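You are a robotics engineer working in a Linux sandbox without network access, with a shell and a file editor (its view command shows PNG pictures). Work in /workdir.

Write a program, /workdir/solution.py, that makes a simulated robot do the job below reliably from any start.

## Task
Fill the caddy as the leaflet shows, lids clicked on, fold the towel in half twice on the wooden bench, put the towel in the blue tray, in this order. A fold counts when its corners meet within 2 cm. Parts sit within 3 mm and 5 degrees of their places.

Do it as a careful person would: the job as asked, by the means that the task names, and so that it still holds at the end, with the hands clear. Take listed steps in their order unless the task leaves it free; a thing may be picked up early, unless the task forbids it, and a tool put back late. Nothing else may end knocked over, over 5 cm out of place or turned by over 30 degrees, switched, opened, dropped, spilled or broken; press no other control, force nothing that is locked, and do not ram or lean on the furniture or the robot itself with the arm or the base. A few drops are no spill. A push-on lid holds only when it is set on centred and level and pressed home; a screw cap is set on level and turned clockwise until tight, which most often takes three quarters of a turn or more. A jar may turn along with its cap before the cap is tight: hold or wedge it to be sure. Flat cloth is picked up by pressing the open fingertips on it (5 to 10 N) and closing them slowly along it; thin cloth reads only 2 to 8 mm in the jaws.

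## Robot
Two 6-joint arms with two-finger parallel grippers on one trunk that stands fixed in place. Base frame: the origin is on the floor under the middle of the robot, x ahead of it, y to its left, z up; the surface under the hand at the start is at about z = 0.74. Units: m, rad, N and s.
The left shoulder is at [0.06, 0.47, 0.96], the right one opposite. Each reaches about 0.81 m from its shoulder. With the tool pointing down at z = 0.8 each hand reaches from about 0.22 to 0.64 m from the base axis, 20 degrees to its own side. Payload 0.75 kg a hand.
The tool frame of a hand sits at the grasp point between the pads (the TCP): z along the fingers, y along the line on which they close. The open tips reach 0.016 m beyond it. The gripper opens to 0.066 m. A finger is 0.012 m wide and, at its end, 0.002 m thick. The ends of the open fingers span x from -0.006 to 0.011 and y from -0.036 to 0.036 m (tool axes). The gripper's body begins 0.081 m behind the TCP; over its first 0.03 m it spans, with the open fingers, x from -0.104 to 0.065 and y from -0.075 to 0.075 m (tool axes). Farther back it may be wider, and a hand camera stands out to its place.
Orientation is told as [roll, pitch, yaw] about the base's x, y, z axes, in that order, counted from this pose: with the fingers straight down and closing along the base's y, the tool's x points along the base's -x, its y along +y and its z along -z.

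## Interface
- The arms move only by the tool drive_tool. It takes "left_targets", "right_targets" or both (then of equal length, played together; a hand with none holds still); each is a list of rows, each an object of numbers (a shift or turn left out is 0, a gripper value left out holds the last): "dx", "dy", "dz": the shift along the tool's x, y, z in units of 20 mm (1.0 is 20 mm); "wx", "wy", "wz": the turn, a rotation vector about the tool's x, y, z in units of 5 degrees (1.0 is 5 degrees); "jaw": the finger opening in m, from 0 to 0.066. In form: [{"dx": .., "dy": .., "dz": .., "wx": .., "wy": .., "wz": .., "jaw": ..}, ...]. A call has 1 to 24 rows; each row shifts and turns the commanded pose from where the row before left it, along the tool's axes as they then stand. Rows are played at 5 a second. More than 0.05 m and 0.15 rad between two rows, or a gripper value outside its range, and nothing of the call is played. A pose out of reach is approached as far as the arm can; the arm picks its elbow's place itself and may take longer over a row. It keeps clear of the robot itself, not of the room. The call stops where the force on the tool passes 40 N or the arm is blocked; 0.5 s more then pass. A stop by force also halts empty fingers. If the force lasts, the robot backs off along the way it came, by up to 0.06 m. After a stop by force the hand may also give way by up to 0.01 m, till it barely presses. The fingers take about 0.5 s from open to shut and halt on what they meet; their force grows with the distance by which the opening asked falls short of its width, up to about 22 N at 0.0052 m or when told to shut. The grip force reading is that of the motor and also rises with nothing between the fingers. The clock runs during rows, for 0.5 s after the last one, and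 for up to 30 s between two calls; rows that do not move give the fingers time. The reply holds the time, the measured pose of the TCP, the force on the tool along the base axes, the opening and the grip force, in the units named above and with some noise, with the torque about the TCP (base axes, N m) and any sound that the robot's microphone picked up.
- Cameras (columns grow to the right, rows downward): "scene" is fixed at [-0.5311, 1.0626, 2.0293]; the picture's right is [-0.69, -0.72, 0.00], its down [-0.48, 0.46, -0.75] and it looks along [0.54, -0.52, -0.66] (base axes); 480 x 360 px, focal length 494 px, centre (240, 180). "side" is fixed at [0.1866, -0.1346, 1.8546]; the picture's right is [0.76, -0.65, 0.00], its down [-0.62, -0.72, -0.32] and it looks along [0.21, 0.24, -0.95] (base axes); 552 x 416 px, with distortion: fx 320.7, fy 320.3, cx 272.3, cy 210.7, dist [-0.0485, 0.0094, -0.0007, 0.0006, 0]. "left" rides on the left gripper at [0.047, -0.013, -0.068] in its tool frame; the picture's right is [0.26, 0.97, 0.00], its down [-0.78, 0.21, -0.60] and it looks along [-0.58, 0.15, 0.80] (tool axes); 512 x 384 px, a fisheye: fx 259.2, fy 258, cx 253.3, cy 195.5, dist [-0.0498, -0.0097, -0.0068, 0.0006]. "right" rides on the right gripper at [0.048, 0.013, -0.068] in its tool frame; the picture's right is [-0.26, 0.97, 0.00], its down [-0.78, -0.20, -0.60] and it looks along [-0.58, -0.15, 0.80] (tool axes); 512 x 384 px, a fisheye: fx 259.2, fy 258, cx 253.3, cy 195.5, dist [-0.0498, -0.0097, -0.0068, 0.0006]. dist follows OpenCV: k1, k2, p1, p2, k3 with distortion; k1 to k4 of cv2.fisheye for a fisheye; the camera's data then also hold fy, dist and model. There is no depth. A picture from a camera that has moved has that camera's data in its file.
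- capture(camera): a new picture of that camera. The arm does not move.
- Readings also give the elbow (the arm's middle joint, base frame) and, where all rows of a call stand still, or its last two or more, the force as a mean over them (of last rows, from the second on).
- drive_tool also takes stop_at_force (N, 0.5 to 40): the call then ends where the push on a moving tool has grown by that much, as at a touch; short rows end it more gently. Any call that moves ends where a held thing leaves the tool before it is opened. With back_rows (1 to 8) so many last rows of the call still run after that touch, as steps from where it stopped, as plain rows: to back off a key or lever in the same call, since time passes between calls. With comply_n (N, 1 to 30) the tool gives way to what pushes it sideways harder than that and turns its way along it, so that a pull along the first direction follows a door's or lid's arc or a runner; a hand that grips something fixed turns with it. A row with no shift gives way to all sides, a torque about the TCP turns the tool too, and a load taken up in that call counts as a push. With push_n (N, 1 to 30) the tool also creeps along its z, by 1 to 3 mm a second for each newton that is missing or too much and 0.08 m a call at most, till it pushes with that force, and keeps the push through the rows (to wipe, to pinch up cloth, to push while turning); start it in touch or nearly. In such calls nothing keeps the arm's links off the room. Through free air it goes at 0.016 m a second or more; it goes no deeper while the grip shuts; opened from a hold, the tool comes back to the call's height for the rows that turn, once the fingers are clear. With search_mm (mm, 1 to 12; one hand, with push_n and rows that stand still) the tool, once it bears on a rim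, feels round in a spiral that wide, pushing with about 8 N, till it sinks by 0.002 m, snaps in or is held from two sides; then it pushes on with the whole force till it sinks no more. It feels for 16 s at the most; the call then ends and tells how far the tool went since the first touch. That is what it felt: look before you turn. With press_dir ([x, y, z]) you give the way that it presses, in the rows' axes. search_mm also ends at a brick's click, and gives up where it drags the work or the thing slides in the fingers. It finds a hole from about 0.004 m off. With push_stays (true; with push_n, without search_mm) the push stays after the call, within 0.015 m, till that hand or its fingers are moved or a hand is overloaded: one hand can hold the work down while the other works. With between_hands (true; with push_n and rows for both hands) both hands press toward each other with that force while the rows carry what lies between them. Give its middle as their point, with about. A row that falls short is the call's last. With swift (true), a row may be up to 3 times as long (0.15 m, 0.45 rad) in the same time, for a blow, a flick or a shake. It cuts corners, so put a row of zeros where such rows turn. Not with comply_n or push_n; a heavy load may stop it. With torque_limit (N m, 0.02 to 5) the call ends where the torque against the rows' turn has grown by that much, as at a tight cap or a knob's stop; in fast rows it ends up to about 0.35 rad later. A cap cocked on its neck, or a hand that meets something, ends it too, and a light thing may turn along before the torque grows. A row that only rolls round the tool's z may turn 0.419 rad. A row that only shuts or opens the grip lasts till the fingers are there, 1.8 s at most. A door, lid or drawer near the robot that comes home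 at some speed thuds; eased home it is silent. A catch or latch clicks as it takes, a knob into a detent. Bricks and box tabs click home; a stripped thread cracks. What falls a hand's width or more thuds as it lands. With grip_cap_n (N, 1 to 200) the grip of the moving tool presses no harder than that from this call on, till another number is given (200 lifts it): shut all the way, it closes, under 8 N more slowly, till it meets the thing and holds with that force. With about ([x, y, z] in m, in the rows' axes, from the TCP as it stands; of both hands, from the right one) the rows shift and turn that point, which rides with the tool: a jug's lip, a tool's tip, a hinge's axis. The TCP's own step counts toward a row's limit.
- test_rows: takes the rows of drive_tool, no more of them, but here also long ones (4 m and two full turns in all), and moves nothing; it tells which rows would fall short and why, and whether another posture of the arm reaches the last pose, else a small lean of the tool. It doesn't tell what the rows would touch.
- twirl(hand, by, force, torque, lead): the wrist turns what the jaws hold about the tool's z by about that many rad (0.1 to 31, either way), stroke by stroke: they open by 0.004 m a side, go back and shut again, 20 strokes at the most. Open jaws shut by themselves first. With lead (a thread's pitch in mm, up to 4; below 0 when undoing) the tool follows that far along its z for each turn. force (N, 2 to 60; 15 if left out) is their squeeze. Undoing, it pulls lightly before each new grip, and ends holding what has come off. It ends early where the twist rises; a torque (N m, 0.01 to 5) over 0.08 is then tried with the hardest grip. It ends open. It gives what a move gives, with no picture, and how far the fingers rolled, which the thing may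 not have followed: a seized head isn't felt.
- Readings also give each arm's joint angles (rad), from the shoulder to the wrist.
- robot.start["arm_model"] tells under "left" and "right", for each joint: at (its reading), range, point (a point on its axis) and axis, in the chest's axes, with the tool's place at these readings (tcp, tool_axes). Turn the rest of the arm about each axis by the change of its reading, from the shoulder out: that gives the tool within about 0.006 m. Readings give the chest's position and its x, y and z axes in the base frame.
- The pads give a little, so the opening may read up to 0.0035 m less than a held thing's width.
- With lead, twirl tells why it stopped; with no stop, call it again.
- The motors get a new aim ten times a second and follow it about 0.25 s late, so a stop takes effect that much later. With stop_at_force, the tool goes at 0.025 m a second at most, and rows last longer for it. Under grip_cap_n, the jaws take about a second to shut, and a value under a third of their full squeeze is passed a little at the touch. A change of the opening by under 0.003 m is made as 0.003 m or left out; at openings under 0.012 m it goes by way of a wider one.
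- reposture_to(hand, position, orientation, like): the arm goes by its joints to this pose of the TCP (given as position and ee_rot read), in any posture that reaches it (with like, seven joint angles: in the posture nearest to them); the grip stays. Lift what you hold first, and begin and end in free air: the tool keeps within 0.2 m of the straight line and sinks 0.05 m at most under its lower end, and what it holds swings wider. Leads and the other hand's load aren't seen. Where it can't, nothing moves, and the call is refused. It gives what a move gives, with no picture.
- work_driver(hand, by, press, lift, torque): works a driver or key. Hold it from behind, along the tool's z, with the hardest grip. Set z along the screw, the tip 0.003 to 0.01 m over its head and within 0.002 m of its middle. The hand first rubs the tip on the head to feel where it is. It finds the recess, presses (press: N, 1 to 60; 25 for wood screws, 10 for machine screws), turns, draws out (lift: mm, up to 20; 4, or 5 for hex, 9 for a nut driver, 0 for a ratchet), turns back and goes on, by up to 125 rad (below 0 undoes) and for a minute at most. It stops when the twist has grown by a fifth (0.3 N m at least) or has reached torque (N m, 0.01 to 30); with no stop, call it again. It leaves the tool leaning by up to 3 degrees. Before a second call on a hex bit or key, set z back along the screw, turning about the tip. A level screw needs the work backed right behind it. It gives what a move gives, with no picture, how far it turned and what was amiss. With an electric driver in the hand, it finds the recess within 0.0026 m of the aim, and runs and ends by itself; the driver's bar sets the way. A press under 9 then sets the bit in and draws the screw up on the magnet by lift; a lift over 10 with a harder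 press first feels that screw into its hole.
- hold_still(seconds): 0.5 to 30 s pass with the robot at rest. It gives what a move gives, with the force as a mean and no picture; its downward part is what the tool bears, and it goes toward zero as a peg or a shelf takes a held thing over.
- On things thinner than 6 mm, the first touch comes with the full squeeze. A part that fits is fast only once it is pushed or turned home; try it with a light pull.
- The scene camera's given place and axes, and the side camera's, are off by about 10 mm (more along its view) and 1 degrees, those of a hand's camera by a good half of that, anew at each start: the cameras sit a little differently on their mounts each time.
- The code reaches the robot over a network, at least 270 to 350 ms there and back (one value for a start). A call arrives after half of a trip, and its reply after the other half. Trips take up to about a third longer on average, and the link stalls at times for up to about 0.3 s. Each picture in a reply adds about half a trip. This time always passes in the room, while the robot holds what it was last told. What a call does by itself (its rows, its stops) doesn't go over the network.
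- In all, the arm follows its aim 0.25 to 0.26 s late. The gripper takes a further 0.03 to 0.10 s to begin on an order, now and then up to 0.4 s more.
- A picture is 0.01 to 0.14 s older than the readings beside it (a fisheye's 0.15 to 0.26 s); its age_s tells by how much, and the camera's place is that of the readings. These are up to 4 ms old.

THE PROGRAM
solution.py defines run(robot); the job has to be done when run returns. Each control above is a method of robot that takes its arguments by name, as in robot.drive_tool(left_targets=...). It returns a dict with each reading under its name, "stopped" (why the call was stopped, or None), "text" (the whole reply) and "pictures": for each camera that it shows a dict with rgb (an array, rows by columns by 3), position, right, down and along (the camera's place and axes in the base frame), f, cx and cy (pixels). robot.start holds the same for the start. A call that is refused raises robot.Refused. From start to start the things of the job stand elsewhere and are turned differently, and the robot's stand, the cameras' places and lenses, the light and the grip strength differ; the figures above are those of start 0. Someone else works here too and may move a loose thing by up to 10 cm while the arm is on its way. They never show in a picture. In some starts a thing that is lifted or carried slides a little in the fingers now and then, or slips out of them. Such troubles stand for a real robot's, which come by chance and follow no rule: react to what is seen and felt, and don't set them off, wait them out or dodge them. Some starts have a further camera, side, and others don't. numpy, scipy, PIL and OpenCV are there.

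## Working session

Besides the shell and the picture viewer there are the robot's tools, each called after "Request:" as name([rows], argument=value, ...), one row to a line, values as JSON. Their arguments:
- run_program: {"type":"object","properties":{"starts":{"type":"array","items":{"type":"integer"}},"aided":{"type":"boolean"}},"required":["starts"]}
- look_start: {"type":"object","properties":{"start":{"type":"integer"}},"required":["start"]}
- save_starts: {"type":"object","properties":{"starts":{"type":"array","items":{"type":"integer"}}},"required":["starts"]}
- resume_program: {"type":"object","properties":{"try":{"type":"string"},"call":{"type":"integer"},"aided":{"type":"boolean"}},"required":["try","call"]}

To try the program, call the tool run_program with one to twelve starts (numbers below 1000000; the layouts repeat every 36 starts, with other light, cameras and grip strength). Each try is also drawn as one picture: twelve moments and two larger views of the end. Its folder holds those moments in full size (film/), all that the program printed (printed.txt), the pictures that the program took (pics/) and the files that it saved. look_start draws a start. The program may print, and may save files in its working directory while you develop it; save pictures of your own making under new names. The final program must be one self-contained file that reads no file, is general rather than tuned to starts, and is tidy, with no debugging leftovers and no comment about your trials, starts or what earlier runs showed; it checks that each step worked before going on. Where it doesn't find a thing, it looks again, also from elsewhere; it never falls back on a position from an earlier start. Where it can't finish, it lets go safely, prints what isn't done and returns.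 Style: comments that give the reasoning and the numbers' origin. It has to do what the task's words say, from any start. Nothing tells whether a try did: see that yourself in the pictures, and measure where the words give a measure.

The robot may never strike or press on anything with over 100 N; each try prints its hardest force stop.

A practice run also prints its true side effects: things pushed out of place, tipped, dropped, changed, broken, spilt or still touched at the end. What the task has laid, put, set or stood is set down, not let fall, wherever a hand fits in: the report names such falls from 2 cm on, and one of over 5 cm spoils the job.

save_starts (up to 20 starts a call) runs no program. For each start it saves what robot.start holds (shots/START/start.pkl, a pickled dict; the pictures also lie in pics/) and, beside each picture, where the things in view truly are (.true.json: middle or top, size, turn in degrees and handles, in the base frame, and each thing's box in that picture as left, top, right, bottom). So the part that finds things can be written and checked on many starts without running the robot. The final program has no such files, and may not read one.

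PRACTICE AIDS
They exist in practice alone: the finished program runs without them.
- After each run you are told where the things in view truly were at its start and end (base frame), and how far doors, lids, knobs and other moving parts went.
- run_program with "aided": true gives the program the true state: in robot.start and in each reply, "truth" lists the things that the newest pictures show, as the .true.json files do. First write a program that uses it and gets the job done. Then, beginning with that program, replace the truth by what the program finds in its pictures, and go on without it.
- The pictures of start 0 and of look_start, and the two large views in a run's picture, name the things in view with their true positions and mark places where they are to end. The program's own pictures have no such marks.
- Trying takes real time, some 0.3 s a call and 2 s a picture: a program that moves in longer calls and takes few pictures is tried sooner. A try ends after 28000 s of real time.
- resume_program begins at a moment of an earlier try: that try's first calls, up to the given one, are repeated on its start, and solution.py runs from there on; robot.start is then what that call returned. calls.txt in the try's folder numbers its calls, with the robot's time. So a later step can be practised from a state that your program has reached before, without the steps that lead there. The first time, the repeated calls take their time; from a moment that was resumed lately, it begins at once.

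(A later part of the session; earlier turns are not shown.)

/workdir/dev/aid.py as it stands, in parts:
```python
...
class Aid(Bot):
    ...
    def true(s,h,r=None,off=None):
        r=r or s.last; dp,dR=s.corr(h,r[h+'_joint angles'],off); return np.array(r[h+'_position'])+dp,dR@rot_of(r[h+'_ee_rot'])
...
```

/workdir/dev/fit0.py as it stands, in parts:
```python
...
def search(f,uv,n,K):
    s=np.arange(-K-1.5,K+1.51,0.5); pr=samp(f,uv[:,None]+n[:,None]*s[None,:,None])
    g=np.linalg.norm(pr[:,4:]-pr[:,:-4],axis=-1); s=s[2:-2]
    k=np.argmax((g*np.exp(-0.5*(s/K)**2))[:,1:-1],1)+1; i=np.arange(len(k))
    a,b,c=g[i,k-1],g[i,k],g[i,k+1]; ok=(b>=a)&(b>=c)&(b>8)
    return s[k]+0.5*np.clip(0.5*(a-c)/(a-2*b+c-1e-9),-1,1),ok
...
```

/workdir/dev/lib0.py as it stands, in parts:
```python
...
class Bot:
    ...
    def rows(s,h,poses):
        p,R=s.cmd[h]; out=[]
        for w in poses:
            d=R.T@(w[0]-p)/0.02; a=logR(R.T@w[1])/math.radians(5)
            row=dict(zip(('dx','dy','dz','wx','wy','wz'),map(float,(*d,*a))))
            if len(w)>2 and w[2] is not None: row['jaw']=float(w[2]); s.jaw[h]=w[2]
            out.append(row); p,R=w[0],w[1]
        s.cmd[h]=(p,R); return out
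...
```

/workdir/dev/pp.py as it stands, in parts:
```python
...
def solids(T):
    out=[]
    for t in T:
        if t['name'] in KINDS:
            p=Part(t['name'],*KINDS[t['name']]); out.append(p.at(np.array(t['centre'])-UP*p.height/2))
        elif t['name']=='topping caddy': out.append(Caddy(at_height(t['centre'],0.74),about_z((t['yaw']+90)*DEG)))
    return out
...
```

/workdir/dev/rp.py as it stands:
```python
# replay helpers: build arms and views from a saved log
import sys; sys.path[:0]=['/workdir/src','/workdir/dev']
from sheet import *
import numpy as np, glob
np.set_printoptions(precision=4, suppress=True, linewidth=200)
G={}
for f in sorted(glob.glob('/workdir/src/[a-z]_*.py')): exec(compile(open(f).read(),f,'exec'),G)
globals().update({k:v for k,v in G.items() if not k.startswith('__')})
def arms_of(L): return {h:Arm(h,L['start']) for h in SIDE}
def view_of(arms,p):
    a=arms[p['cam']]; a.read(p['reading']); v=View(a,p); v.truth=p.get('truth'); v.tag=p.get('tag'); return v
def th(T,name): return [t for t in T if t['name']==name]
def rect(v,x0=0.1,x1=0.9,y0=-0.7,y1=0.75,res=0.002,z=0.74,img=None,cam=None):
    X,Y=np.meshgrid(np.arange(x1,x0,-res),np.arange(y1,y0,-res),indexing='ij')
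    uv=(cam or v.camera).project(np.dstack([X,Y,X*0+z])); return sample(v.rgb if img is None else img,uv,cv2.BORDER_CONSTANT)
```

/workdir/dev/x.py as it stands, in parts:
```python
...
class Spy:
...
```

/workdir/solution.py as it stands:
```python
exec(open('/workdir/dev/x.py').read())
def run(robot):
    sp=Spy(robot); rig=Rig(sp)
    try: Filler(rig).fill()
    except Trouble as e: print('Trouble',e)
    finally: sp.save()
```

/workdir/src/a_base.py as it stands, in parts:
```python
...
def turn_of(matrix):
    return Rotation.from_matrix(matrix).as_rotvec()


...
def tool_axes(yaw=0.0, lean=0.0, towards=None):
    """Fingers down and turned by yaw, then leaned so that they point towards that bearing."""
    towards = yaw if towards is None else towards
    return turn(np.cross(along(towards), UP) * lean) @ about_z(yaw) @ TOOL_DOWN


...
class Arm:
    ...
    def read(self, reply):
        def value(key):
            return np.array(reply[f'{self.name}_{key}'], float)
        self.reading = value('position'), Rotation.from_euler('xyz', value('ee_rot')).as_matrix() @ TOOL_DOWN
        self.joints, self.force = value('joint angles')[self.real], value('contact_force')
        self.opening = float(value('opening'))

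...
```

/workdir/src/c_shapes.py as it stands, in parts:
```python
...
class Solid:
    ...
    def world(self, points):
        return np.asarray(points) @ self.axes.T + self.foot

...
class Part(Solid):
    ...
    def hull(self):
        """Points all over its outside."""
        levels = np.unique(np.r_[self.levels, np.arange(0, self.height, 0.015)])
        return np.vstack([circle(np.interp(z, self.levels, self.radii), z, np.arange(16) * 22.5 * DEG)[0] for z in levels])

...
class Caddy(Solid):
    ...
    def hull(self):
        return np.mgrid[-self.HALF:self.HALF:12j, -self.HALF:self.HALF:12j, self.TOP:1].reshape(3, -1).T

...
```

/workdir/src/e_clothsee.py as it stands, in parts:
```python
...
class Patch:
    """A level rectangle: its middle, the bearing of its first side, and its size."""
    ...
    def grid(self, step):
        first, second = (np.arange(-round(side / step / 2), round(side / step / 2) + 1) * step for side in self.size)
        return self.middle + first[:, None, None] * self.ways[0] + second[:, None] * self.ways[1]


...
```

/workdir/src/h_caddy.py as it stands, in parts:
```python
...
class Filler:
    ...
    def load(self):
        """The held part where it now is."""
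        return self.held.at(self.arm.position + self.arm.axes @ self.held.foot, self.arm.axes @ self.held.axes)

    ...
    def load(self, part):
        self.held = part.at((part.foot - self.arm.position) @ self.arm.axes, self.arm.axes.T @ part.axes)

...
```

```bash
cd /workdir; ls runs/032_start27 runs/032_start27/film | head -40; grep -n "^plan" runs/032_start27/out.txt; awk '/^plan sugar/{c++} c==1' runs/032_start27/out.txt | head -48 | cut -c1-170; cat dev/q16.py
```

```text
runs/032_start27:
calls.txt
film
film.png
log.pkl
out.txt
pics
printed.txt
solution.py

runs/032_start27/film:
00_0s.png
01_26s.png
02_93s.png
03_118s.png
04_150s.png
05_188s.png
06_223s.png
07_277s.png
08_343s.png
09_426s.png
10_530s.png
11_629s.png
12:plan syrup bottle [0.6761 0.336  0.74  ] -12 15 True 85.7
32:plan oil bottle [0.2933 0.4665 0.74  ] -1 15 True 131.5
54:plan sugar shaker [0.6634 0.2547 0.74  ] -10 25 True 178.6
147:plan sugar shaker [0.3184 0.4684 0.74  ] -30 15 True 317.9
167:plan cocoa shaker [0.6111 0.5247 0.74  ] 6 15 True 355.5
187:plan bottle lid [0.5466 0.4529 0.74  ] -2 15 True 397.5
209:plan bottle lid [0.7331 0.2951 0.74  ] -15 35 True 436.4
plan sugar shaker [0.6634 0.2547 0.74  ] -10 25 True 178.6
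[83] above sugar shaker q=0.92 tilt=[0.  0.2] err [-0.8 -2.5  2.9] true [0.663, 0.256, 0.772] tilt 0
[87] at sugar shaker q=0.91 tilt=[-0.3  0.1] err [-0.8 -2.8  2.5] true [0.663, 0.256, 0.772] tilt 0
   grip miss [ 1.5 -0.6  0.6]
set 0.008923106848314488 38.59473842037224
[91] held sugar shaker q=0.84 tilt=[-0.8  2.1] err [-0.7 -4.9  2.3] true [0.247, 0.385, 0.934] tilt 2
    slid [-0.5  0.1 -0.9] 25.4 [np.float64(0.84), np.float64(0.84)]
[91] caddy caddy q=0.94 tilt=[-0.   0.2] err [-1.3 -5.8  1.8] true [0.274, 0.355, 0.755] tilt 0
   off [  4.1  -2.2 154.6] place [0.2427 0.3811 0.7498]
[94] held sugar shaker q=0.93 tilt=[ 0.2 -0.1] err [-3.1 -6.4  0.4] true [0.245, 0.387, 0.816] tilt 1
    slid [ 0.1  0.  -0. ] 25.6 [np.float64(0.93), np.float64(0.91)]
[94] caddy caddy q=0.85 tilt=[-0.1  0.3] err [-2.9 -5.9 -0.5] true [0.274, 0.355, 0.755] tilt 0
   off [ 0.9 -0.1 37. ] place [0.2409 0.3808 0.7473]
   gate [-0.8  0.2  3.1]
   press 0.021 0.0 [-1.2  0.7 21.4] [-4.   2.3  1.9] 0.0386
   press 0.017 0.0 [-0.3 -0.5 17.8] [-1.  -1.9  1.3] 0.0386
[100] left hand out of reach, approached as far as the arm can: row 2 (row 2: the arm would meet the robot's body; short by 0.004 m and 0.0 rad)
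   press 0.005 0.0 [-0.9 -0.4 16.3] [ 0.7 -1.1  3.2] 0.0386
[101] left hand out of reach, approached as far as the arm can: row 1 (row 1: the arm would meet the robot's body; short by 0.008 m and 0.0 rad)
   press 0.0 2 [-1.  -0.2 16.2] [-0.2 -1.   2.7] 0.0386
[102] left hand out of reach, approached as far as the arm can: row 1 (row 1: the arm would meet the robot's body; short by 0.008 m and 0.0 rad)
   press 0.0 6 [-1.1 -0.1 16.1] [-0.1 -0.7  3.5] 0.0386
CAUGHT
[106] held sugar shaker q=0.93 tilt=[-0.   0.1] err [-3.5 -6.2 -0.2] true [0.245, 0.387, 0.815] tilt 1
    slid [ 0.  0. -0.] 25.7 [np.float64(0.93), np.float64(0.91)]
[106] caddy caddy q=0.80 tilt=[-0.1  0.4] err [-3.1 -5.9 -0.5] true [0.274, 0.355, 0.755] tilt 0
   off [ 0.8 -0.  35.6] place [0.2407 0.3808 0.7472]
   gate [ 0.7 -0.3  3.5]
   press 0.021 0.0 [ 0.1 -0.3 20.7] [ 2.2 -0.7  3.7] 0.0386
[111] left hand out of reach, approached as far as the arm can: row 1 (row 1: the arm would meet the robot's body; short by 0.004 m and 0.0 rad)
   press 0.017 0.0 [-0.3  0.1 19.3] [ 0.4 -0.2  3.5] 0.0386
[112] left hand out of reach, approached as far as the arm can: row 1 (row 1: the arm would meet the robot's body; short by 0.006 m and 0.0 rad)
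   press 0.005 0.0 [-0.4  0.2 19. ] [-0.3 -1.1  2. ] 0.0386
[113] left hand out of reach, approached as far as the arm can: row 1 (row 1: the arm would meet the robot's body; short by 0.006 m and 0.0 rad)
   press 0.0 2 [-0.5  0.2 18.9] [ 0.8 -0.3  2.1] 0.0386
[114] left hand out of reach, approached as far as the arm can: row 1 (row 1: the arm would meet the robot's body; short by 0.006 m and 0.0 rad)
   press 0.0 6 [-0.6  0.2 18.9] [ 0.5 -0.8  1.8] 0.0386
CAUGHT
[118] held sugar shaker q=0.93 tilt=[-0.1 -0.1] err [-3.1 -5.8 -0.4] true [0.245, 0.387, 0.815] tilt 1
    slid [-0.  0.  0.] 25.7 [np.float64(0.93), np.float64(0.95)]
[118] caddy caddy q=0.84 tilt=[-0.   0.3] err [-3.  -5.8 -0.6] true [0.274, 0.355, 0.755] tilt 0
   off [ 1.2  0.4 35.4] place [0.2408 0.3809 0.7472]
   gate [-1.3  2.5  2.2]
   gate [ 1.  -0.5  3.7]
   press 0.021 0.0 [-0.2  0.4 21.4] [1.2 0.1 3.9] 0.0386
[126] left hand out of reach, approached as far as the arm can: row 1 (row 1: the arm would meet the robot's body; short by 0.003 m and 0.0 rad)
   press 0.017 0.0 [-0.4  0.5 20.1] [ 1.7 -0.2  3.6] 0.0386
CAUGHT
from q12 import *
for run in sys.argv[1:]:
    O=track(run); L=load(run); R=[]
    for a,b in zip(O,O[1:]):
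        r=L['log'][b['n']-1]['reply']; p=np.array(r['left_position']); rad=np.hypot(p[0]-0.06,p[1]-0.47)
        c=[a['cmd']]+b['cmds']
        R.append((rad,p[2],*np.degrees(b['m']-a['m']),*np.degrees(b['cmd']-b['m']),*np.degrees(c[-1]-c[max(0,len(c)-4)])))
    R=np.array(R); print(run)
    for j in range(3):
        for lo,hi in((0.1,0.3),(0.3,0.4),(0.4,0.5),(0.5,0.58),(0.58,0.8)):
            s=(R[:,0]>=lo)&(R[:,0]<hi); up=s&(R[:,2+j]>0.3)&(R[:,14+j]>0.1); dn=s&(R[:,2+j]<-0.3)&(R[:,14+j]<-0.1)
            f=lambda m:f'{np.median(R[m,8+j]):.2f}±{R[m,8+j].std():.2f}({m.sum()})' if m.sum() else '-'
            print(' j',j,lo,hi,'+',f(up),'-',f(dn))
```

```bash
cd /workdir; grep -h "would meet\|keeps clear" runs/0*/out.txt | sed 's/^\[[0-9]*\] //' | cut -c1-150 | sed 's/short by.*//' | sed 's/row [0-9]*//g' | sort | uniq -c; grep -l "would meet" runs/0*/out.txt; grep -h "out of reach" runs/03*/out.txt | grep -v "would meet" | cut -c1-190 | head; python -c "
import cv2
a=cv2.imread('runs/032_start27/film/05_188s.png'); print(a.shape); cv2.imwrite('view/s.png',cv2.resize(a,None,fx=1.6,fy=1.6))"
```

```text
     17 left hand out of reach, approached as far as the arm can:  (: the arm would meet the robot's body; 
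      1 right hand out of reach, approached as far as the arm can:  (: the arm would meet the robot's body; 
runs/011_start0/out.txt
runs/032_start27/out.txt
[317] left hand out of reach, approached as far as the arm can: row 9 (row 9: joint 5 at its end (1 is at the shoulder); short by 0.005 m and 0.052 rad)
(400, 640, 3)
```

View /workdir/view/s.png

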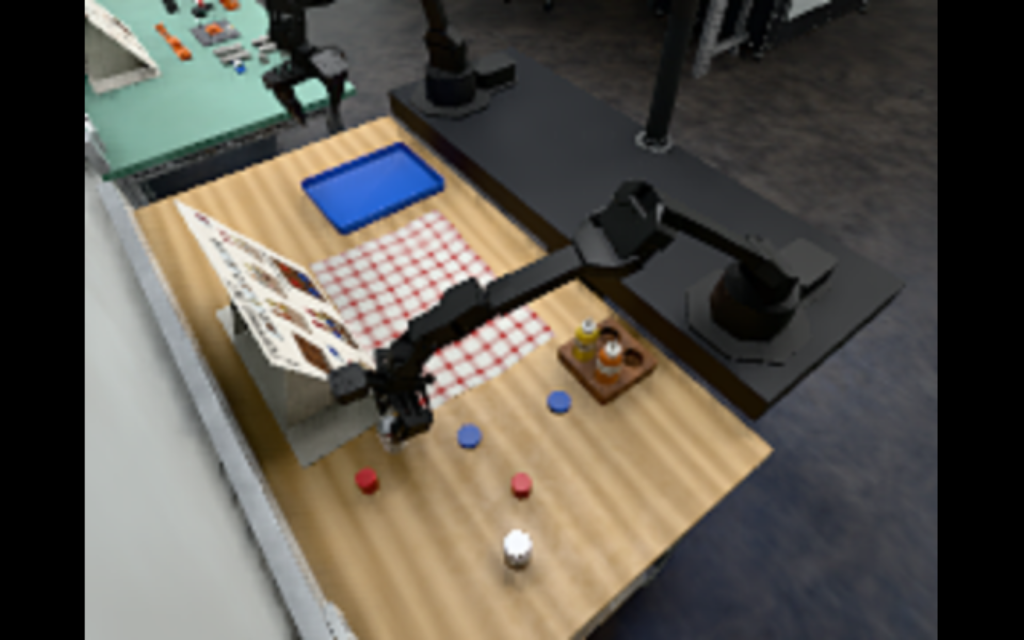

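```bash
cd /workdir; cat > dev/sol_probe.py <<'EOF'
exec(open('/workdir/dev/x.py').read())
def run(robot):
    sp=Spy(robot); rig=Rig(sp); arm=rig.left; out=[]
    def test(poses):
        p,R=arm.reading; rows=[]
        for q,S in poses:
            sh=R.T@(q-p)/0.02; tw=turn_of(R.T@S)/(5*DEG); rows.append(dict(zip(('dx','dy','dz','wx','wy','wz'),map(float,(*sh,*tw))))); p,R=q,S
        return robot.test_rows(left_targets=rows)['text']
    first=True
    for y in (0.38,0.55):
      for z in (0.76,0.79,0.82,0.85):
        for yaw,lean in ((0,0),(0,15),(0,30),(0,45),(38,25),(-40,25),(90,0),(90,25),(130,15)):
            R=tool_axes(yaw*DEG,lean*DEG)
            xs=np.arange(0.36,0.14,-0.01)
            t=test([(np.array([0.36,y,0.95]),R)]+[(np.array([x,y,z]),R) for x in xs])
            if first: print(t); first=False
            out.append((y,z,yaw,lean,t))
    pickle.dump(out,open('probe.pkl','wb'))
EOF
cp dev/sol_probe.py solution.py
```

```text
(no output)
```

Request:
run_program(starts=[27], aided=true)

```text
start 27: the program ran to its end; ended at 28 s after 72 calls; force stops 0; side effects: none; picture: runs/033_start27/film.png
truly, at the start (base frame, m): topping caddy middle [0.274, 0.355, 0.755], turned -92.0 degrees; syrup bottle middle [0.676, 0.338, 0.799], turned -69.0 degrees; oil bottle middle [0.294, 0.467, 0.799], turned -145.0 degrees; sugar shaker middle [0.663, 0.256, 0.772], turned -96.0 degrees; cocoa shaker middle [0.612, 0.525, 0.772], turned 117.0 degrees; bottle lid middle [0.546, 0.45, 0.757], turned 2.0 degrees; bottle lid middle [0.733, 0.297, 0.757], turned -2.0 degrees; shaker lid middle [0.398, 0.367, 0.747], turned -124.0 degrees; shaker lid middle [0.56, 0.326, 0.747], turned -148.0 degrees; towel middle [0.455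, 0.017, 0.741], its own corners [[0.285, -0.212, 0.741], [0.601, -0.223, 0.741], [0.617, 0.237, 0.747], [0.302, 0.248, 0.743]], 100% lying open; wooden bench top [0.51, 0.0, 0.74], turned -90.0 degrees; blue tray top [0.365, -0.365, 0.745], turned -90.0 degrees; topping set leaflet middle [0.709, -0.003, 0.873], turned -90.0 degrees; blue tray middle [0.365, -0.365, 0.755], turned -90.0 degrees
truly, at the end (base frame, m): topping caddy middle [0.274, 0.355, 0.755], turned -92.0 degrees; syrup bottle middle [0.676, 0.338, 0.799], turned -69.0 degrees; oil bottle middle [0.294, 0.467, 0.799], turned -145.0 degrees; sugar shaker middle [0.663, 0.256, 0.772], turned -96.0 degrees; cocoa shaker middle [0.612, 0.525, 0.772], turned 117.0 degrees; bottle lid middle [0.546, 0.45, 0.757], turned 2.0 degrees; bottle lid middle [0.733, 0.297, 0.757], turned -2.0 degrees; shaker lid middle [0.398, 0.367, 0.747], turned -124.0 degrees; shaker lid middle [0.56, 0.326, 0.747], turned -148.0 degrees; towel middle [0.455, 0.017, 0.741], its own corners [[0.285, -0.212, 0.741], [0.601, -0.223, 0.741], [0.617, 0.237, 0.747], [0.302, 0.248, 0.743]], 100% lying open; wooden bench top [0.51, 0.0, 0.74], turned -90.0 degrees; blue tray top [0.365, -0.365, 0.745], turned -90.0 degrees; topping set leaflet middle [0.709, -0.003, 0.873], turned -90.0 degrees; blue tray middle [0.365, -0.365, 0.755], turned -90.0 degrees
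```

```bash
cd /workdir; head -c 900 runs/033_start27/out.txt; cat > dev/q20.py <<'EOF'
exec(open('/workdir/dev/x.py').read())
import re
for y,z,yaw,lean,t in pickle.load(open('/workdir/runs/033_start27/probe.pkl','rb')):
    m=re.search(r"row (\d+): ([^;]*); short by (\S+) m",t)
    if not m: print(y,z,yaw,lean,'ok'); continue
    x=0.36-0.01*(int(m[1])-2)+float(m[3]); R=tool_axes(yaw*DEG,lean*DEG); p=np.array([x,y,z])
    C=np.array([[b[i,0],b[j,1],b[k,2]] for b in BODY for i in(0,1) for j in(0,1) for k in(0,1)])@R.T+p
    print(y,z,yaw,lean,round(x,3),m[2][-14:],'minx under z',[round(C[C[:,2]<h,0].min(initial=9),3) for h in(0.84,0.86,0.88,0.9)])
EOF
python dev/q20.py
```

```text
left hand would fall short: row 16, 17, 18, 19, 20, 21, 22, 23 (row 16: the arm would meet the robot's body; short by 0.011 m and 0.0 rad; no clear posture reaches the last pose from here)
0.38 0.76 0 0 0.231 e robot's body minx under z [np.float64(0.166), np.float64(0.166), np.float64(0.166), np.float64(0.166)]
0.38 0.76 0 15 0.259 e robot's body minx under z [np.float64(0.172), np.float64(0.172), np.float64(0.16), np.float64(0.16)]
0.38 0.76 0 30 0.273 e robot's body minx under z [np.float64(0.169), np.float64(0.147), np.float64(0.147), np.float64(0.147)]
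0.38 0.76 0 45 0.382  the shoulder) minx under z [np.float64(0.237), np.float64(0.237), np.float64(0.237), np.float64(0.18)]
0.38 0.76 38 25 0.259 e robot's body minx under z [np.float64(0.167), np.float64(0.147), np.float64(0.147), np.float64(0.147)]
0.38 0.76 -40 25 0.26 e robot's body minx under z [np.float64(0.166), np.float64(0.15), np.float64(0.15), np.float64(0.15)]
0.38 0.76 90 0 0.246 e robot's body minx under z [np.float64(0.171), np.float64(0.171), np.float64(0.171), np.float64(0.171)]
0.38 0.76 90 25 0.249 e robot's body minx under z [np.float64(0.174), np.float64(0.174), np.float64(0.174), np.float64(0.174)]
0.38 0.76 130 15 0.227 e robot's body minx under z [np.float64(0.163), np.float64(0.163), np.float64(0.153), np.float64(0.153)]
0.38 0.79 0 0 0.197 e robot's body minx under z [np.float64(9.0), np.float64(0.132), np.float64(0.132), np.float64(0.132)]
0.38 0.79 0 15 0.214 e robot's body minx under z [np.float64(0.136), np.float64(0.13), np.float64(0.127), np.float64(0.127)]
0.38 0.79 0 30 0.271 e robot's body minx under z [np.float64(0.167), np.float64(0.167), np.float64(0.145), np.float64(0.145)]
0.38 0.79 0 45 0.331  the shoulder) minx under z [np.float64(0.218), np.float64(0.186), np.float64(0.186), np.float64(0.186)]
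0.38 0.79 38 25 0.246 e robot's body minx under z [np.float64(0.154), np.float64(0.154), np.float64(0.141), np.float64(0.134)]
0.38 0.79 -40 25 0.247 e robot's body minx under z [np.float64(0.156), np.float64(0.153), np.float64(0.142), np.float64(0.137)]
0.38 0.79 90 0 0.231 e robot's body minx under z [np.float64(9.0), np.float64(0.228), np.float64(0.156), np.float64(0.156)]
0.38 0.79 90 25 0.234 e robot's body minx under z [np.float64(0.204), np.float64(0.159), np.float64(0.159), np.float64(0.159)]
0.38 0.79 130 15 0.225 e robot's body minx under z [np.float64(0.254), np.float64(0.198), np.float64(0.161), np.float64(0.151)]
0.38 0.82 0 0 0.191 e robot's body minx under z [np.float64(9.0), np.float64(9.0), np.float64(0.126), np.float64(0.126)]
0.38 0.82 0 15 0.205 e robot's body minx under z [np.float64(9.0), np.float64(9.0), np.float64(0.127), np.float64(0.118)]
0.38 0.82 0 30 0.222 e robot's body minx under z [np.float64(0.136), np.float64(0.125), np.float64(0.118), np.float64(0.118)]
0.38 0.82 0 45 0.277 e robot's body minx under z [np.float64(0.174), np.float64(0.164), np.float64(0.132), np.float64(0.132)]
0.38 0.82 38 25 0.234 e robot's body minx under z [np.float64(9.0), np.float64(0.166), np.float64(0.142), np.float64(0.142)]
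0.38 0.82 -40 25 0.242 e robot's body minx under z [np.float64(9.0), np.float64(0.159), np.float64(0.148), np.float64(0.148)]
0.38 0.82 90 0 0.22 e robot's body minx under z [np.float64(9.0), np.float64(9.0), np.float64(0.217), np.float64(0.145)]
0.38 0.82 90 25 0.224 e robot's body minx under z [np.float64(9.0), np.float64(0.221), np.float64(0.149), np.float64(0.149)]
0.38 0.82 130 15 0.215 e robot's body minx under z [np.float64(9.0), np.float64(9.0), np.float64(0.244), np.float64(0.151)]
0.38 0.85 0 0 0.181 e robot's body minx under z [np.float64(9.0), np.float64(9.0), np.float64(9.0), np.float64(9.0)]
0.38 0.85 0 15 0.196 e robot's body minx under z [np.float64(9.0), np.float64(9.0), np.float64(9.0), np.float64(0.118)]
0.38 0.85 0 30 0.21 e robot's body minx under z [np.float64(9.0), np.float64(9.0), np.float64(0.124), np.float64(0.106)]
0.38 0.85 0 45 0.231 e robot's body minx under z [np.float64(9.0), np.float64(0.143), np.float64(0.118), np.float64(0.118)]
0.38 0.85 38 25 0.215 e robot's body minx under z [np.float64(9.0), np.float64(9.0), np.float64(0.147), np.float64(0.123)]
0.38 0.85 -40 25 0.229 e robot's body minx under z [np.float64(9.0), np.float64(9.0), np.float64(0.146), np.float64(0.138)]
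0.38 0.85 90 0 0.207 e robot's body minx under z [np.float64(9.0), np.float64(9.0), np.float64(9.0), np.float64(9.0)]
0.38 0.85 90 25 0.208 e robot's body minx under z [np.float64(9.0), np.float64(9.0), np.float64(0.205), np.float64(0.178)]
0.38 0.85 130 15 0.201 e robot's body minx under z [np.float64(9.0), np.float64(9.0), np.float64(9.0), np.float64(0.23)]
0.55 0.76 0 0 0.231 e robot's body minx under z [np.float64(0.166), np.float64(0.166), np.float64(0.166), np.float64(0.166)]
0.55 0.76 0 15 0.258 e robot's body minx under z [np.float64(0.171), np.float64(0.171), np.float64(0.159), np.float64(0.159)]
0.55 0.76 0 30 0.281  the shoulder) minx under z [np.float64(0.177), np.float64(0.155), np.float64(0.155), np.float64(0.155)]
0.55 0.76 0 45 0.383  the shoulder) minx under z [np.float64(0.238), np.float64(0.238), np.float64(0.238), np.float64(0.181)]
0.55 0.76 38 25 0.259  the shoulder) minx under z [np.float64(0.167), np.float64(0.147), np.float64(0.147), np.float64(0.147)]
0.55 0.76 -40 25 0.26 e robot's body minx under z [np.float64(0.166), np.float64(0.15), np.float64(0.15), np.float64(0.15)]
0.55 0.76 90 0 0.248 e robot's body minx under z [np.float64(0.173), np.float64(0.173), np.float64(0.173), np.float64(0.173)]
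0.55 0.76 90 25 0.249 e robot's body minx under z [np.float64(0.174), np.float64(0.174), np.float64(0.174), np.float64(0.174)]
0.55 0.76 130 15 0.227 e robot's body minx under z [np.float64(0.163), np.float64(0.163), np.float64(0.153), np.float64(0.153)]
0.55 0.79 0 0 0.218 e robot's body minx under z [np.float64(9.0), np.float64(0.153), np.float64(0.153), np.float64(0.153)]
0.55 0.79 0 15 0.24 e robot's body minx under z [np.float64(0.162), np.float64(0.156), np.float64(0.153), np.float64(0.153)]
0.55 0.79 0 30 0.271 e robot's body minx under z [np.float64(0.167), np.float64(0.167), np.float64(0.145), np.float64(0.145)]
0.55 0.79 0 45 0.339  the shoulder) minx under z [np.float64(0.226), np.float64(0.194), np.float64(0.194), np.float64(0.194)]
0.55 0.79 38 25 0.246 e robot's body minx under z [np.float64(0.154), np.float64(0.154), np.float64(0.141), np.float64(0.134)]
0.55 0.79 -40 25 0.249 e robot's body minx under z [np.float64(0.158), np.float64(0.155), np.float64(0.144), np.float64(0.139)]
0.55 0.79 90 0 0.231 e robot's body minx under z [np.float64(9.0), np.float64(0.228), np.float64(0.156), np.float64(0.156)]
0.55 0.79 90 25 0.242 e robot's body minx under z [np.float64(0.212), np.float64(0.167), np.float64(0.167), np.float64(0.167)]
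0.55 0.79 130 15 0.225 e robot's body minx under z [np.float64(0.254), np.float64(0.198), np.float64(0.161), np.float64(0.151)]
0.55 0.82 0 0 0.2 e robot's body minx under z [np.float64(9.0), np.float64(9.0), np.float64(0.135), np.float64(0.135)]
0.55 0.82 0 15 0.234 e robot's body minx under z [np.float64(9.0), np.float64(9.0), np.float64(0.156), np.float64(0.147)]
0.55 0.82 0 30 0.255 e robot's body minx under z [np.float64(0.169), np.float64(0.158), np.float64(0.151), np.float64(0.151)]
0.55 0.82 0 45 0.278 e robot's body minx under z [np.float64(0.175), np.float64(0.165), np.float64(0.133), np.float64(0.133)]
0.55 0.82 38 25 0.233 e robot's body minx under z [np.float64(9.0), np.float64(0.165), np.float64(0.141), np.float64(0.141)]
0.55 0.82 -40 25 0.24 e robot's body minx under z [np.float64(9.0), np.float64(0.157), np.float64(0.146), np.float64(0.146)]
0.55 0.82 90 0 0.221 e robot's body minx under z [np.float64(9.0), np.float64(9.0), np.float64(0.218), np.float64(0.146)]
0.55 0.82 90 25 0.239 e robot's body minx under z [np.float64(9.0), np.float64(0.236), np.float64(0.164), np.float64(0.164)]
0.55 0.82 130 15 0.215 e robot's body minx under z [np.float64(9.0), np.float64(9.0), np.float64(0.244), np.float64(0.151)]
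0.55 0.85 0 0 0.183 e robot's body minx under z [np.float64(9.0), np.float64(9.0), np.float64(9.0), np.float64(9.0)]
0.55 0.85 0 15 0.205 e robot's body minx under z [np.float64(9.0), np.float64(9.0), np.float64(9.0), np.float64(0.127)]
0.55 0.85 0 30 0.245 e robot's body minx under z [np.float64(9.0), np.float64(9.0), np.float64(0.159), np.float64(0.141)]
0.55 0.85 0 45 0.262 e robot's body minx under z [np.float64(9.0), np.float64(0.174), np.float64(0.149), np.float64(0.149)]
0.55 0.85 38 25 0.222 e robot's body minx under z [np.float64(9.0), np.float64(9.0), np.float64(0.154), np.float64(0.13)]
0.55 0.85 -40 25 0.224 e robot's body minx under z [np.float64(9.0), np.float64(9.0), np.float64(0.141), np.float64(0.133)]
0.55 0.85 90 0 0.21 e robot's body minx under z [np.float64(9.0), np.float64(9.0), np.float64(9.0), np.float64(9.0)]
0.55 0.85 90 25 0.222 e robot's body minx under z [np.float64(9.0), np.float64(9.0), np.float64(0.219), np.float64(0.192)]
0.55 0.85 130 15 0.208 e robot's body minx under z [np.float64(9.0), np.float64(9.0), np.float64(9.0), np.float64(0.237)]
```

```bash
cd /workdir; cat > dev/q20.py <<'EOF'
exec(open('/workdir/dev/x.py').read())
import re
for k in (0.3,0.43,0.6):
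  V=[]
  for y,z,yaw,lean,t in pickle.load(open('/workdir/runs/033_start27/probe.pkl','rb')):
    m=re.search(r"row (\d+): ([^;]*); short by (\S+) m",t)
    if not m or 'body' not in m[2]: continue
    x=0.36-0.01*(int(m[1])-2)+float(m[3]); R=tool_axes(yaw*DEG,lean*DEG); p=np.array([x,y,z])
    C=np.array([[b[i,0],b[j,1],b[k_,2]] for b in BODY for i in(0,1) for j in(0,1) for k_ in(0,1)])@R.T+p
    V.append(int(1000*(C[:,0]+k*np.maximum(C[:,2]-0.835,0)).min()))
  print(k,V)
EOF
python dev/q20.py; cat dev/q10.py; cat dev/pp.py | head -40
```

```text
0.3 [165, 171, 147, 154, 157, 170, 174, 161, 136, 135, 154, 150, 153, 164, 161, 168, 139, 134, 114, 112, 147, 157, 162, 160, 167, 138, 134, 111, 75, 137, 153, 158, 153, 162, 165, 170, 157, 173, 174, 161, 157, 161, 154, 150, 155, 164, 169, 168, 148, 163, 147, 113, 146, 155, 163, 175, 167, 140, 143, 146, 106, 144, 148, 161, 167, 169]
0.43 [165, 171, 152, 157, 160, 170, 174, 165, 138, 135, 163, 154, 156, 168, 163, 175, 145, 137, 127, 128, 155, 164, 170, 165, 178, 148, 141, 128, 95, 149, 164, 170, 162, 177, 165, 170, 160, 173, 174, 165, 159, 161, 163, 154, 158, 168, 171, 175, 154, 166, 160, 129, 154, 162, 171, 180, 178, 150, 150, 163, 126, 156, 159, 173, 176, 184]
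0.6 [165, 171, 154, 162, 162, 170, 174, 165, 141, 135, 170, 154, 156, 173, 164, 181, 152, 142, 138, 149, 160, 166, 180, 172, 189, 160, 151, 144, 121, 159, 171, 185, 174, 193, 165, 170, 162, 173, 174, 165, 162, 161, 170, 154, 158, 173, 172, 181, 161, 171, 171, 150, 159, 164, 181, 187, 189, 162, 160, 179, 152, 166, 166, 188, 188, 200]
from pp import *
import time
L=load('022_start27'); arms=arms_of(L); a=arms['left']
for n in range(36):
    T=pickle.load(open(f'/workdir/shots/{n}/start.pkl','rb')) if 0 else None
import json
for n in range(36):
    T={}
    for f in glob.glob(f'/workdir/shots/{n}/pics/*.true.json'):
        J=json.load(open(f)); J=J if isinstance(J,list) else J.get('things',J)
        for t in J: T[(t['name'],tuple(t.get('centre',t.get('top'))))]=t
    T=list(T.values()); S=solids(T); kit=Filler(type('R',(),dict(left=a))); kit.caddy=[s for s in S if s.name=='caddy'][0]
    lf=th(T,'topping set leaflet'); kit.leaflet=Leaflet(at_height(lf[0]['centre'],.74),about_z((lf[0]['yaw']+90)*DEG)) if lf else None
    for it in kit.items:
        c=[s for s in S if s.name==it.part.name and all(s is not k for k in kit.loose.values())]
        if c: kit.loose[it]=c[0]
    out=[]; t0=time.time(); G['print']=lambda *a:out.append(a)
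    for it in kit.items:
        if it in kit.loose:
            try:
                y,l,d=kit.plan_grip(it); m,sy=kit.set_yaw(it,l); pose=grip_pose(kit.loose[it].foot+UP*it.grip,y,l); g=room(pose,it.wide,surfaces(kit.things(it)),it.rise)
                out.append(f"{min(g,.02)*1000:.0f}:{y/DEG:.0f}/{l/DEG:.0f}"+(f">{m*1000:.0f}:{wrap(sy-angle_of(kit.caddy.axes[:,0]))/DEG:.0f}" if d else f"PARK({a.spare_reach(*pose)*1000:.0f})"))
            except Trouble as e: out.append(f'FAIL{kit.loose[it].foot[:2]}')
            del kit.loose[it]
        else: out.append('?')
        it.home=True
    print(n,'L' if lf else '-',*out,f'{time.time()-t0:.0f}s',flush=True)
from rp import *
KINDS={'syrup bottle':(BOTTLE,'orange'),'oil bottle':(BOTTLE,'yellow'),'sugar shaker':(SHAKER,'white'),'cocoa shaker':(SHAKER,'brown'),'bottle lid':(BOTTLE_LID,'red'),'shaker lid':(SHAKER_LID,'blue')}
def solids(T):
    out=[]
    for t in T:
        if t['name'] in KINDS:
            p=Part(t['name'],*KINDS[t['name']]); out.append(p.at(np.array(t['centre'])-UP*p.height/2))
        elif t['name']=='topping caddy': out.append(Caddy(at_height(t['centre'],0.74),about_z((t['yaw']+90)*DEG)))
    return out
def overlay(v,items,scale=4,pad=12,box=None):
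    P=np.vstack([i[0] for i in items]); lo=np.maximum(P.min(0)-pad,0).astype(int); hi=np.minimum(P.max(0)+pad,[511,383]).astype(int)
    if box: scale=min(box/(hi-lo+1).max(),8)
    im=cv2.resize(v.rgb[lo[1]:hi[1]+1,lo[0]:hi[0]+1],None,fx=scale,fy=scale,interpolation=cv2.INTER_CUBIC)
    for px,n,miss,sure in items:
        for p,m,s in zip(px,miss,sure):
            q=((p-lo+0.5)*scale-0.5)*8; cv2.circle(im,(int(q[0]),int(q[1])),9,(0,255,0) if s and abs(m)<0.8 else (255,0,255),-1,shift=3)
    return im
def old_views(run):
    L=load(run); arms=arms_of(L); P=[p for p in L['pics'] if p['cam']=='left']
    V=[view_of(arms,p) for p in P]; 
    calibrate([v for v in V if v.tag=='cal'] or V)
    for v in V:
        if v.tag!='cal': v.place(v.arm.skew(v.joints)@v.reading[1])
    return V
def cached(f):
    D=pickle.load(open(f,'rb')); V=[]
    for d in D['views']:
        v=View.__new__(View); v.rgb,v.hidden,v.wood,v.tag,v.name=d['rgb'],d['hidden'],d['wood'],d['tag'],d['arm']; v.camera=Camera(d['lens'],d['p'],d['R']); v.truth=D['truth']
        logs=np.log(cv2.GaussianBlur(v.rgb.astype(np.float32),(0,0),0.8)+8); v.tint=(np.dstack([logs[...,0]-logs[...,1],logs[...,2]-logs[...,1],logs.mean(-1)])-v.wood).astype(np.float32); V.append(v)
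    return V
def cache_files():
    F={}
    for f in sorted(glob.glob('/workdir/dev/cache/*.pkl')): F[int(f.split('start')[-1][:-4])]=f
    return dict(sorted(F.items()))
```

```bash
cd /workdir; grep -n "LOST" runs/0*/out.txt | cut -c1-200; grep -n -B22 -A6 "LOST" runs/032_start34/out.txt | head -70 | cut -c1-190; cat runs/032_start34/printed.txt | head; python - <<'EOF'
import pickle
L=pickle.load(open('/workdir/runs/032_start34/log.pkl','rb'))
for i,c in enumerate(L['log']):
    if 'thud' in c['reply']['text']:
        for d in L['log'][i-3:i+1]: print(d['name'],len(d['kw'].get('left_targets',[])),d['reply'].get('t'),d['reply'].get('left_opening'),d['reply'].get('left_gripper_force'),d['reply'].get('left_position'))
        print(c['reply']['text'][:700]); break
EOF
```

```text
runs/031_start0/out.txt:199:[241] t=412.9 LOST l p=[0.644  0.3547 0.9188] e=[0. 0. 0.] eR=[0. 0. 0.] F=[-8.4  0.5 -0.3] jaw=0.0
runs/032_start34/out.txt:262:[330] t=609.3 LOST l p=[0.5583 0.42   1.0418] e=[0. 0. 0.] eR=[0. 0. 0.] F=[ 1.3 -0.3  0.8] jaw=0.0
240-   press 0.004 0.0 [ 0.  -0.4 11.5] [-0.3 -0.1 13.8] 0.0396
241-CAUGHT
242-[307] held shaker lid q=0.82 tilt=[-2.3 -0.2] err [ 2.8 -2.1  8.5] true [0.428, 0.351, 0.83] tilt 3
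243-    slid [ 0.3 -0.  -0.4] 36.7 [np.float64(0.82), np.float64(0.82)]
244-[307] caddy caddy q=0.48 tilt=[ 0.2 -0.3] err [ -4.  -19.2  -1.9] true [0.395, 0.346, 0.755] tilt 0
245-ASTRAY the caddy has moved
246-[315] found caddy q=0.00 tilt=[0. 0.] err [ 5.7 -8.6  0. ] true [0.395, 0.346, 0.755] tilt 0
247-[315] found syrup bottle q=0.00 tilt=[0. 0.] err [ 6.4 -8.7 -0. ] true [0.357, 0.323, 0.807] tilt 0
248-[315] found oil bottle q=0.00 tilt=[0. 0.] err [ 5.6 -8.4 -0. ] true [0.372, 0.383, 0.807] tilt 0
249-[315] found sugar shaker q=0.00 tilt=[0. 0.] err [ 6.8 -7.9  0. ] true [0.417, 0.308, 0.78] tilt 0
250-[315] found cocoa shaker q=0.00 tilt=[0. 0.] err [ 6.  -7.6  0. ] true [0.432, 0.368, 0.78] tilt 0
251-[315] found bottle lid q=0.00 tilt=[0. 0.] err [ 6.4 -8.7  0.1] true [0.357, 0.323, 0.854] tilt 0
252-[315] found bottle lid q=0.00 tilt=[0. 0.] err [ 5.6 -8.4  0.1] true [0.372, 0.383, 0.854] tilt 0
253-[315] found shaker lid q=0.00 tilt=[0. 0.] err [ 6.8 -7.9  0.3] true [0.417, 0.308, 0.811] tilt 0
254-set 0.009600000000000001 186.7545720201733
255-[317] left hand out of reach, approached as far as the arm can: row 9 (row 9: joint 5 at its end (1 is at the shoulder); short by 0.005 m and 0.052 rad)
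256-[318] held shaker lid q=0.97 tilt=[4.6 0.5] err [3.9 1.1 8.5] true [0.431, 0.36, 1.004] tilt 6
257-    slid [-1.   0.1  1.1] 32.1 [np.float64(0.97), np.float64(0.97)]
258-[318] caddy caddy q=0.00 tilt=[0. 0.] err [ 5.7 -8.6  0. ] true [0.395, 0.346, 0.755] tilt 0
259-ASTRAY the caddy has moved
260-[330] STOPPED stopped in row 4 (left hand): the held thing left the tool; the commanded pose is now the measured one
261-[330] heard: thud
262:[330] t=609.3 LOST l p=[0.5583 0.42   1.0418] e=[0. 0. 0.] eR=[0. 0. 0.] F=[ 1.3 -0.3  0.8] jaw=0.0
263-ASTRAY the shaker lid slipped out of the fingers
264-[337] found caddy q=0.00 tilt=[0. 0.] err [ 5.7 -8.9  0. ] true [0.395, 0.346, 0.755] tilt 0
265-[337] found syrup bottle q=0.00 tilt=[0. 0.] err [ 6.4 -9.1 -0. ] true [0.357, 0.323, 0.807] tilt 0
266-[337] found oil bottle q=0.00 tilt=[0. 0.] err [ 5.6 -8.7 -0. ] true [0.372, 0.383, 0.807] tilt 0
267-[337] found sugar shaker q=0.00 tilt=[0. 0.] err [ 6.8 -8.2  0. ] true [0.417, 0.308, 0.78] tilt 0
268-[337] found cocoa shaker q=0.00 tilt=[0. 0.] err [ 5.9 -7.8  0. ] true [0.432, 0.368, 0.78] tilt 0
capture 0 None None None None
drive_tool 7 606.7 0.0391 31.3 [0.5604, 0.3402, 1.0367]
capture 0 None None None None
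drive_tool 12 609.3 0.0 25.5 [0.5583, 0.42, 1.0418]
t: 609.3
left_position: [0.5583, 0.42, 1.0418]
left_ee_rot: [-0.033, -0.215, 0.162]
left_contact_force: [1.3, -0.3, 0.8]
left_ft_torque: [-0.01, 0.1, -0.04]
left_opening: 0.0
left_gripper_force: 25.5
left_joint angles: [0.11, 0.349, 0.0, 1.169, -0.024, 1.408, 0.269]
left_elbow: [0.2179, 0.453, 1.221]
right_position: [0.4706, -0.2756, 1.0252]
right_ee_rot: [0.007, 0.003, 1.756]
right_contact_force: [-0.8, -0.1, 0.6]
right_ft_torque: [-0.01, 0.03, -0.02]
right_opening: 0.0659
right_gripper_force: 0.1
right_joint angles: [0.443, 0.34, 0.0, 1.225, -0.003, 1.585, -1.312]
right_elbow: [0.2012, -0.403, 1.223]
left joints allow a turn about the tool's z of: [3.316, -2.793]
chest position: [-0.0002, 
```

```bash
cd /workdir; cat > dev/q21.py <<'EOF'
from pp import *
import json
for n in range(36):
    T={}
    for f in glob.glob(f'/workdir/shots/{n}/pics/*.true.json'):
        J=json.load(open(f)); J=J if isinstance(J,list) else J.get('things',J)
        for t in J: T[(t['name'],tuple(t.get('centre',t.get('top'))))]=t
    T=list(T.values()); c=[s for s in solids(T) if s.name=='caddy'][0]
    tw=th(T,'towel')[0]; C=np.array(tw['own_corners']); tr=[t for t in T if t['name']=='blue tray' and 'centre' in t][0]
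    P=Patch(np.array(tr['centre']),(tr['yaw']+90)*DEG,TRAY).grid(0.004).reshape(-1,3)
    fx=max(0.31,tr['centre'][0]-0.09); fy=max(C[:,1].mean(),tr['centre'][1]+0.368)
    H=c.world(c.hull()); 
    print(n,'towel',C.mean(0)[:2].round(3),'tray',np.round(tr['centre'][:2],3),tr['yaw']+90,'left',P[:,1].max().round(3),'caddy',c.foot[:2].round(3),'right',H[:,1].min().round(3),'fold',round(fx,3),round(fy,3),'gap tray',round(fy-0.23-P[:,1].max(),3),'gap caddy',round(H[:,1].min()-fy-0.23,3))
EOF
cd dev; python q21.py
```

```text
0 towel [0.449 0.05 ] tray [ 0.415 -0.315] 0.0 left -0.207 caddy [0.378 0.372] right 0.303 fold 0.325 0.053 gap tray 0.03 gap caddy 0.02
1 towel [0.449 0.05 ] tray [ 0.415 -0.315] 0.0 left -0.207 caddy [0.336 0.405] right 0.338 fold 0.325 0.053 gap tray 0.03 gap caddy 0.055
2 towel [0.449 0.05 ] tray [ 0.415 -0.315] 0.0 left -0.207 caddy [0.423 0.366] right 0.298 fold 0.325 0.053 gap tray 0.03 gap caddy 0.015
3 towel [ 0.399 -0.   ] tray [ 0.365 -0.365] 0.0 left -0.257 caddy [0.272 0.323] right 0.256 fold 0.31 0.003 gap tray 0.03 gap caddy 0.023
4 towel [0.406 0.051] tray [ 0.415 -0.315] 0.0 left -0.207 caddy [0.308 0.408] right 0.336 fold 0.325 0.053 gap tray 0.03 gap caddy 0.053
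5 towel [0.399 0.049] tray [ 0.415 -0.315] 0.0 left -0.207 caddy [0.326 0.36 ] right 0.292 fold 0.325 0.053 gap tray 0.03 gap caddy 0.009
6 towel [0.449 0.05 ] tray [ 0.415 -0.315] 0.0 left -0.207 caddy [0.337 0.37 ] right 0.302 fold 0.325 0.053 gap tray 0.03 gap caddy 0.019Traceback (most recent call last):
  File "/workdir/dev/q21.py", line 9, in <module>
    tw=th(T,'towel')[0]; C=np.array(tw['own_corners']); tr=[t for t in T if t['name']=='blue tray' and 'centre' in t][0]
                                                           ~~~~~~~~~~~~~~~~~~~~~~~~~~~~~~~~~~~~~~~~~~~~~~~~~~~~~~~~~~^^^
IndexError: list index out of range
```

```bash
cd /workdir/dev; sed -i "s/tr=\[t for t in T if t\['name'\]=='blue tray' and 'centre' in t\]\[0\]/tr=([t for t in T if t['name']=='blue tray' and 'centre' in t]+[None])[0]\n    if tr is None: print(n,'no tray'); continue/" q21.py; python q21.py | tail -29 | awk '{$1=$1};1' | cut -c1-170
```

```text
7 no tray
8 no tray
9 towel [0.409 0.048] tray [ 0.415 -0.315] 0.0 left -0.207 caddy [0.35 0.377] right 0.307 fold 0.325 0.053 gap tray 0.03 gap caddy 0.024
10 towel [0.434 0.045] tray [ 0.415 -0.315] 0.0 left -0.207 caddy [0.344 0.381] right 0.314 fold 0.325 0.053 gap tray 0.03 gap caddy 0.031
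11 towel [0.419 0.058] tray [ 0.415 -0.315] 0.0 left -0.207 caddy [0.332 0.395] right 0.313 fold 0.325 0.058 gap tray 0.035 gap caddy 0.025
12 towel [0.457 0.042] tray [ 0.415 -0.315] 0.0 left -0.207 caddy [0.33 0.365] right 0.292 fold 0.325 0.053 gap tray 0.03 gap caddy 0.009
13 towel [ 0.449 -0. ] tray [ 0.415 -0.365] 0.0 left -0.257 caddy [0.33 0.331] right 0.262 fold 0.325 0.003 gap tray 0.03 gap caddy 0.029
14 no tray
15 no tray
16 towel [0.48 0.007] tray [ 0.465 -0.365] 0.0 left -0.257 caddy [0.395 0.37 ] right 0.291 fold 0.375 0.007 gap tray 0.034 gap caddy 0.054
17 towel [ 0.515 -0.006] tray [ 0.465 -0.365] 0.0 left -0.257 caddy [0.373 0.384] right 0.309 fold 0.375 0.003 gap tray 0.03 gap caddy 0.076
18 towel [0.467 0.017] tray [ 0.465 -0.365] 0.0 left -0.257 caddy [0.435 0.334] right 0.264 fold 0.375 0.017 gap tray 0.044 gap caddy 0.017
19 towel [0.49 0.058] tray [ 0.415 -0.315] 0.0 left -0.207 caddy [0.329 0.375] right 0.302 fold 0.325 0.058 gap tray 0.035 gap caddy 0.015
20 towel [0.439 0.044] tray [ 0.415 -0.315] 0.0 left -0.207 caddy [0.31 0.367] right 0.298 fold 0.325 0.053 gap tray 0.03 gap caddy 0.015
21 towel [0.449 0.05 ] tray [ 0.415 -0.315] 0.0 left -0.207 caddy [0.328 0.406] right 0.339 fold 0.325 0.053 gap tray 0.03 gap caddy 0.056
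22 no tray
23 towel [0.474 0.058] tray [ 0.415 -0.315] 0.0 left -0.207 caddy [0.337 0.391] right 0.303 fold 0.325 0.058 gap tray 0.035 gap caddy 0.016
24 no tray
25 towel [0.472 0.065] tray [ 0.415 -0.315] 0.0 left -0.207 caddy [0.358 0.368] right 0.298 fold 0.325 0.065 gap tray 0.042 gap caddy 0.002
26 towel [0.449 0.05 ] tray [ 0.415 -0.315] 0.0 left -0.207 caddy [0.359 0.385] right 0.318 fold 0.325 0.053 gap tray 0.03 gap caddy 0.035
27 towel [0.451 0.012] tray [ 0.365 -0.365] 0.0 left -0.257 caddy [0.274 0.355] right 0.287 fold 0.31 0.012 gap tray 0.039 gap caddy 0.044
28 towel [0.46 0.004] tray [ 0.465 -0.365] 0.0 left -0.257 caddy [0.358 0.353] right 0.284 fold 0.375 0.004 gap tray 0.03 gap caddy 0.05
29 towel [ 0.528 -0.012] tray [ 0.465 -0.365] 0.0 left -0.257 caddy [0.384 0.378] right 0.311 fold 0.375 0.003 gap tray 0.03 gap caddy 0.078
30 towel [0.429 0.055] tray [ 0.415 -0.315] 0.0 left -0.207 caddy [0.368 0.389] right 0.297 fold 0.325 0.055 gap tray 0.032 gap caddy 0.012
31 towel [0.386 0.043] tray [ 0.365 -0.315] 0.0 left -0.207 caddy [0.263 0.376] right 0.304 fold 0.31 0.053 gap tray 0.03 gap caddy 0.021
32 towel [0.449 0.05 ] tray [ 0.415 -0.315] 0.0 left -0.207 caddy [0.311 0.373] right 0.301 fold 0.325 0.053 gap tray 0.03 gap caddy 0.018
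33 towel [0.408 0.053] tray [ 0.415 -0.315] 0.0 left -0.207 caddy [0.328 0.375] right 0.302 fold 0.325 0.053 gap tray 0.03 gap caddy 0.019
34 towel [ 0.499 -0. ] tray [ 0.465 -0.365] 0.0 left -0.257 caddy [0.395 0.346] right 0.266 fold 0.375 0.003 gap tray 0.03 gap caddy 0.033
35 towel [0.449 0.05 ] tray [ 0.415 -0.315] 0.0 left -0.207 caddy [0.377 0.371] right 0.303 fold 0.325 0.053 gap tray 0.03 gap caddy 0.02
```

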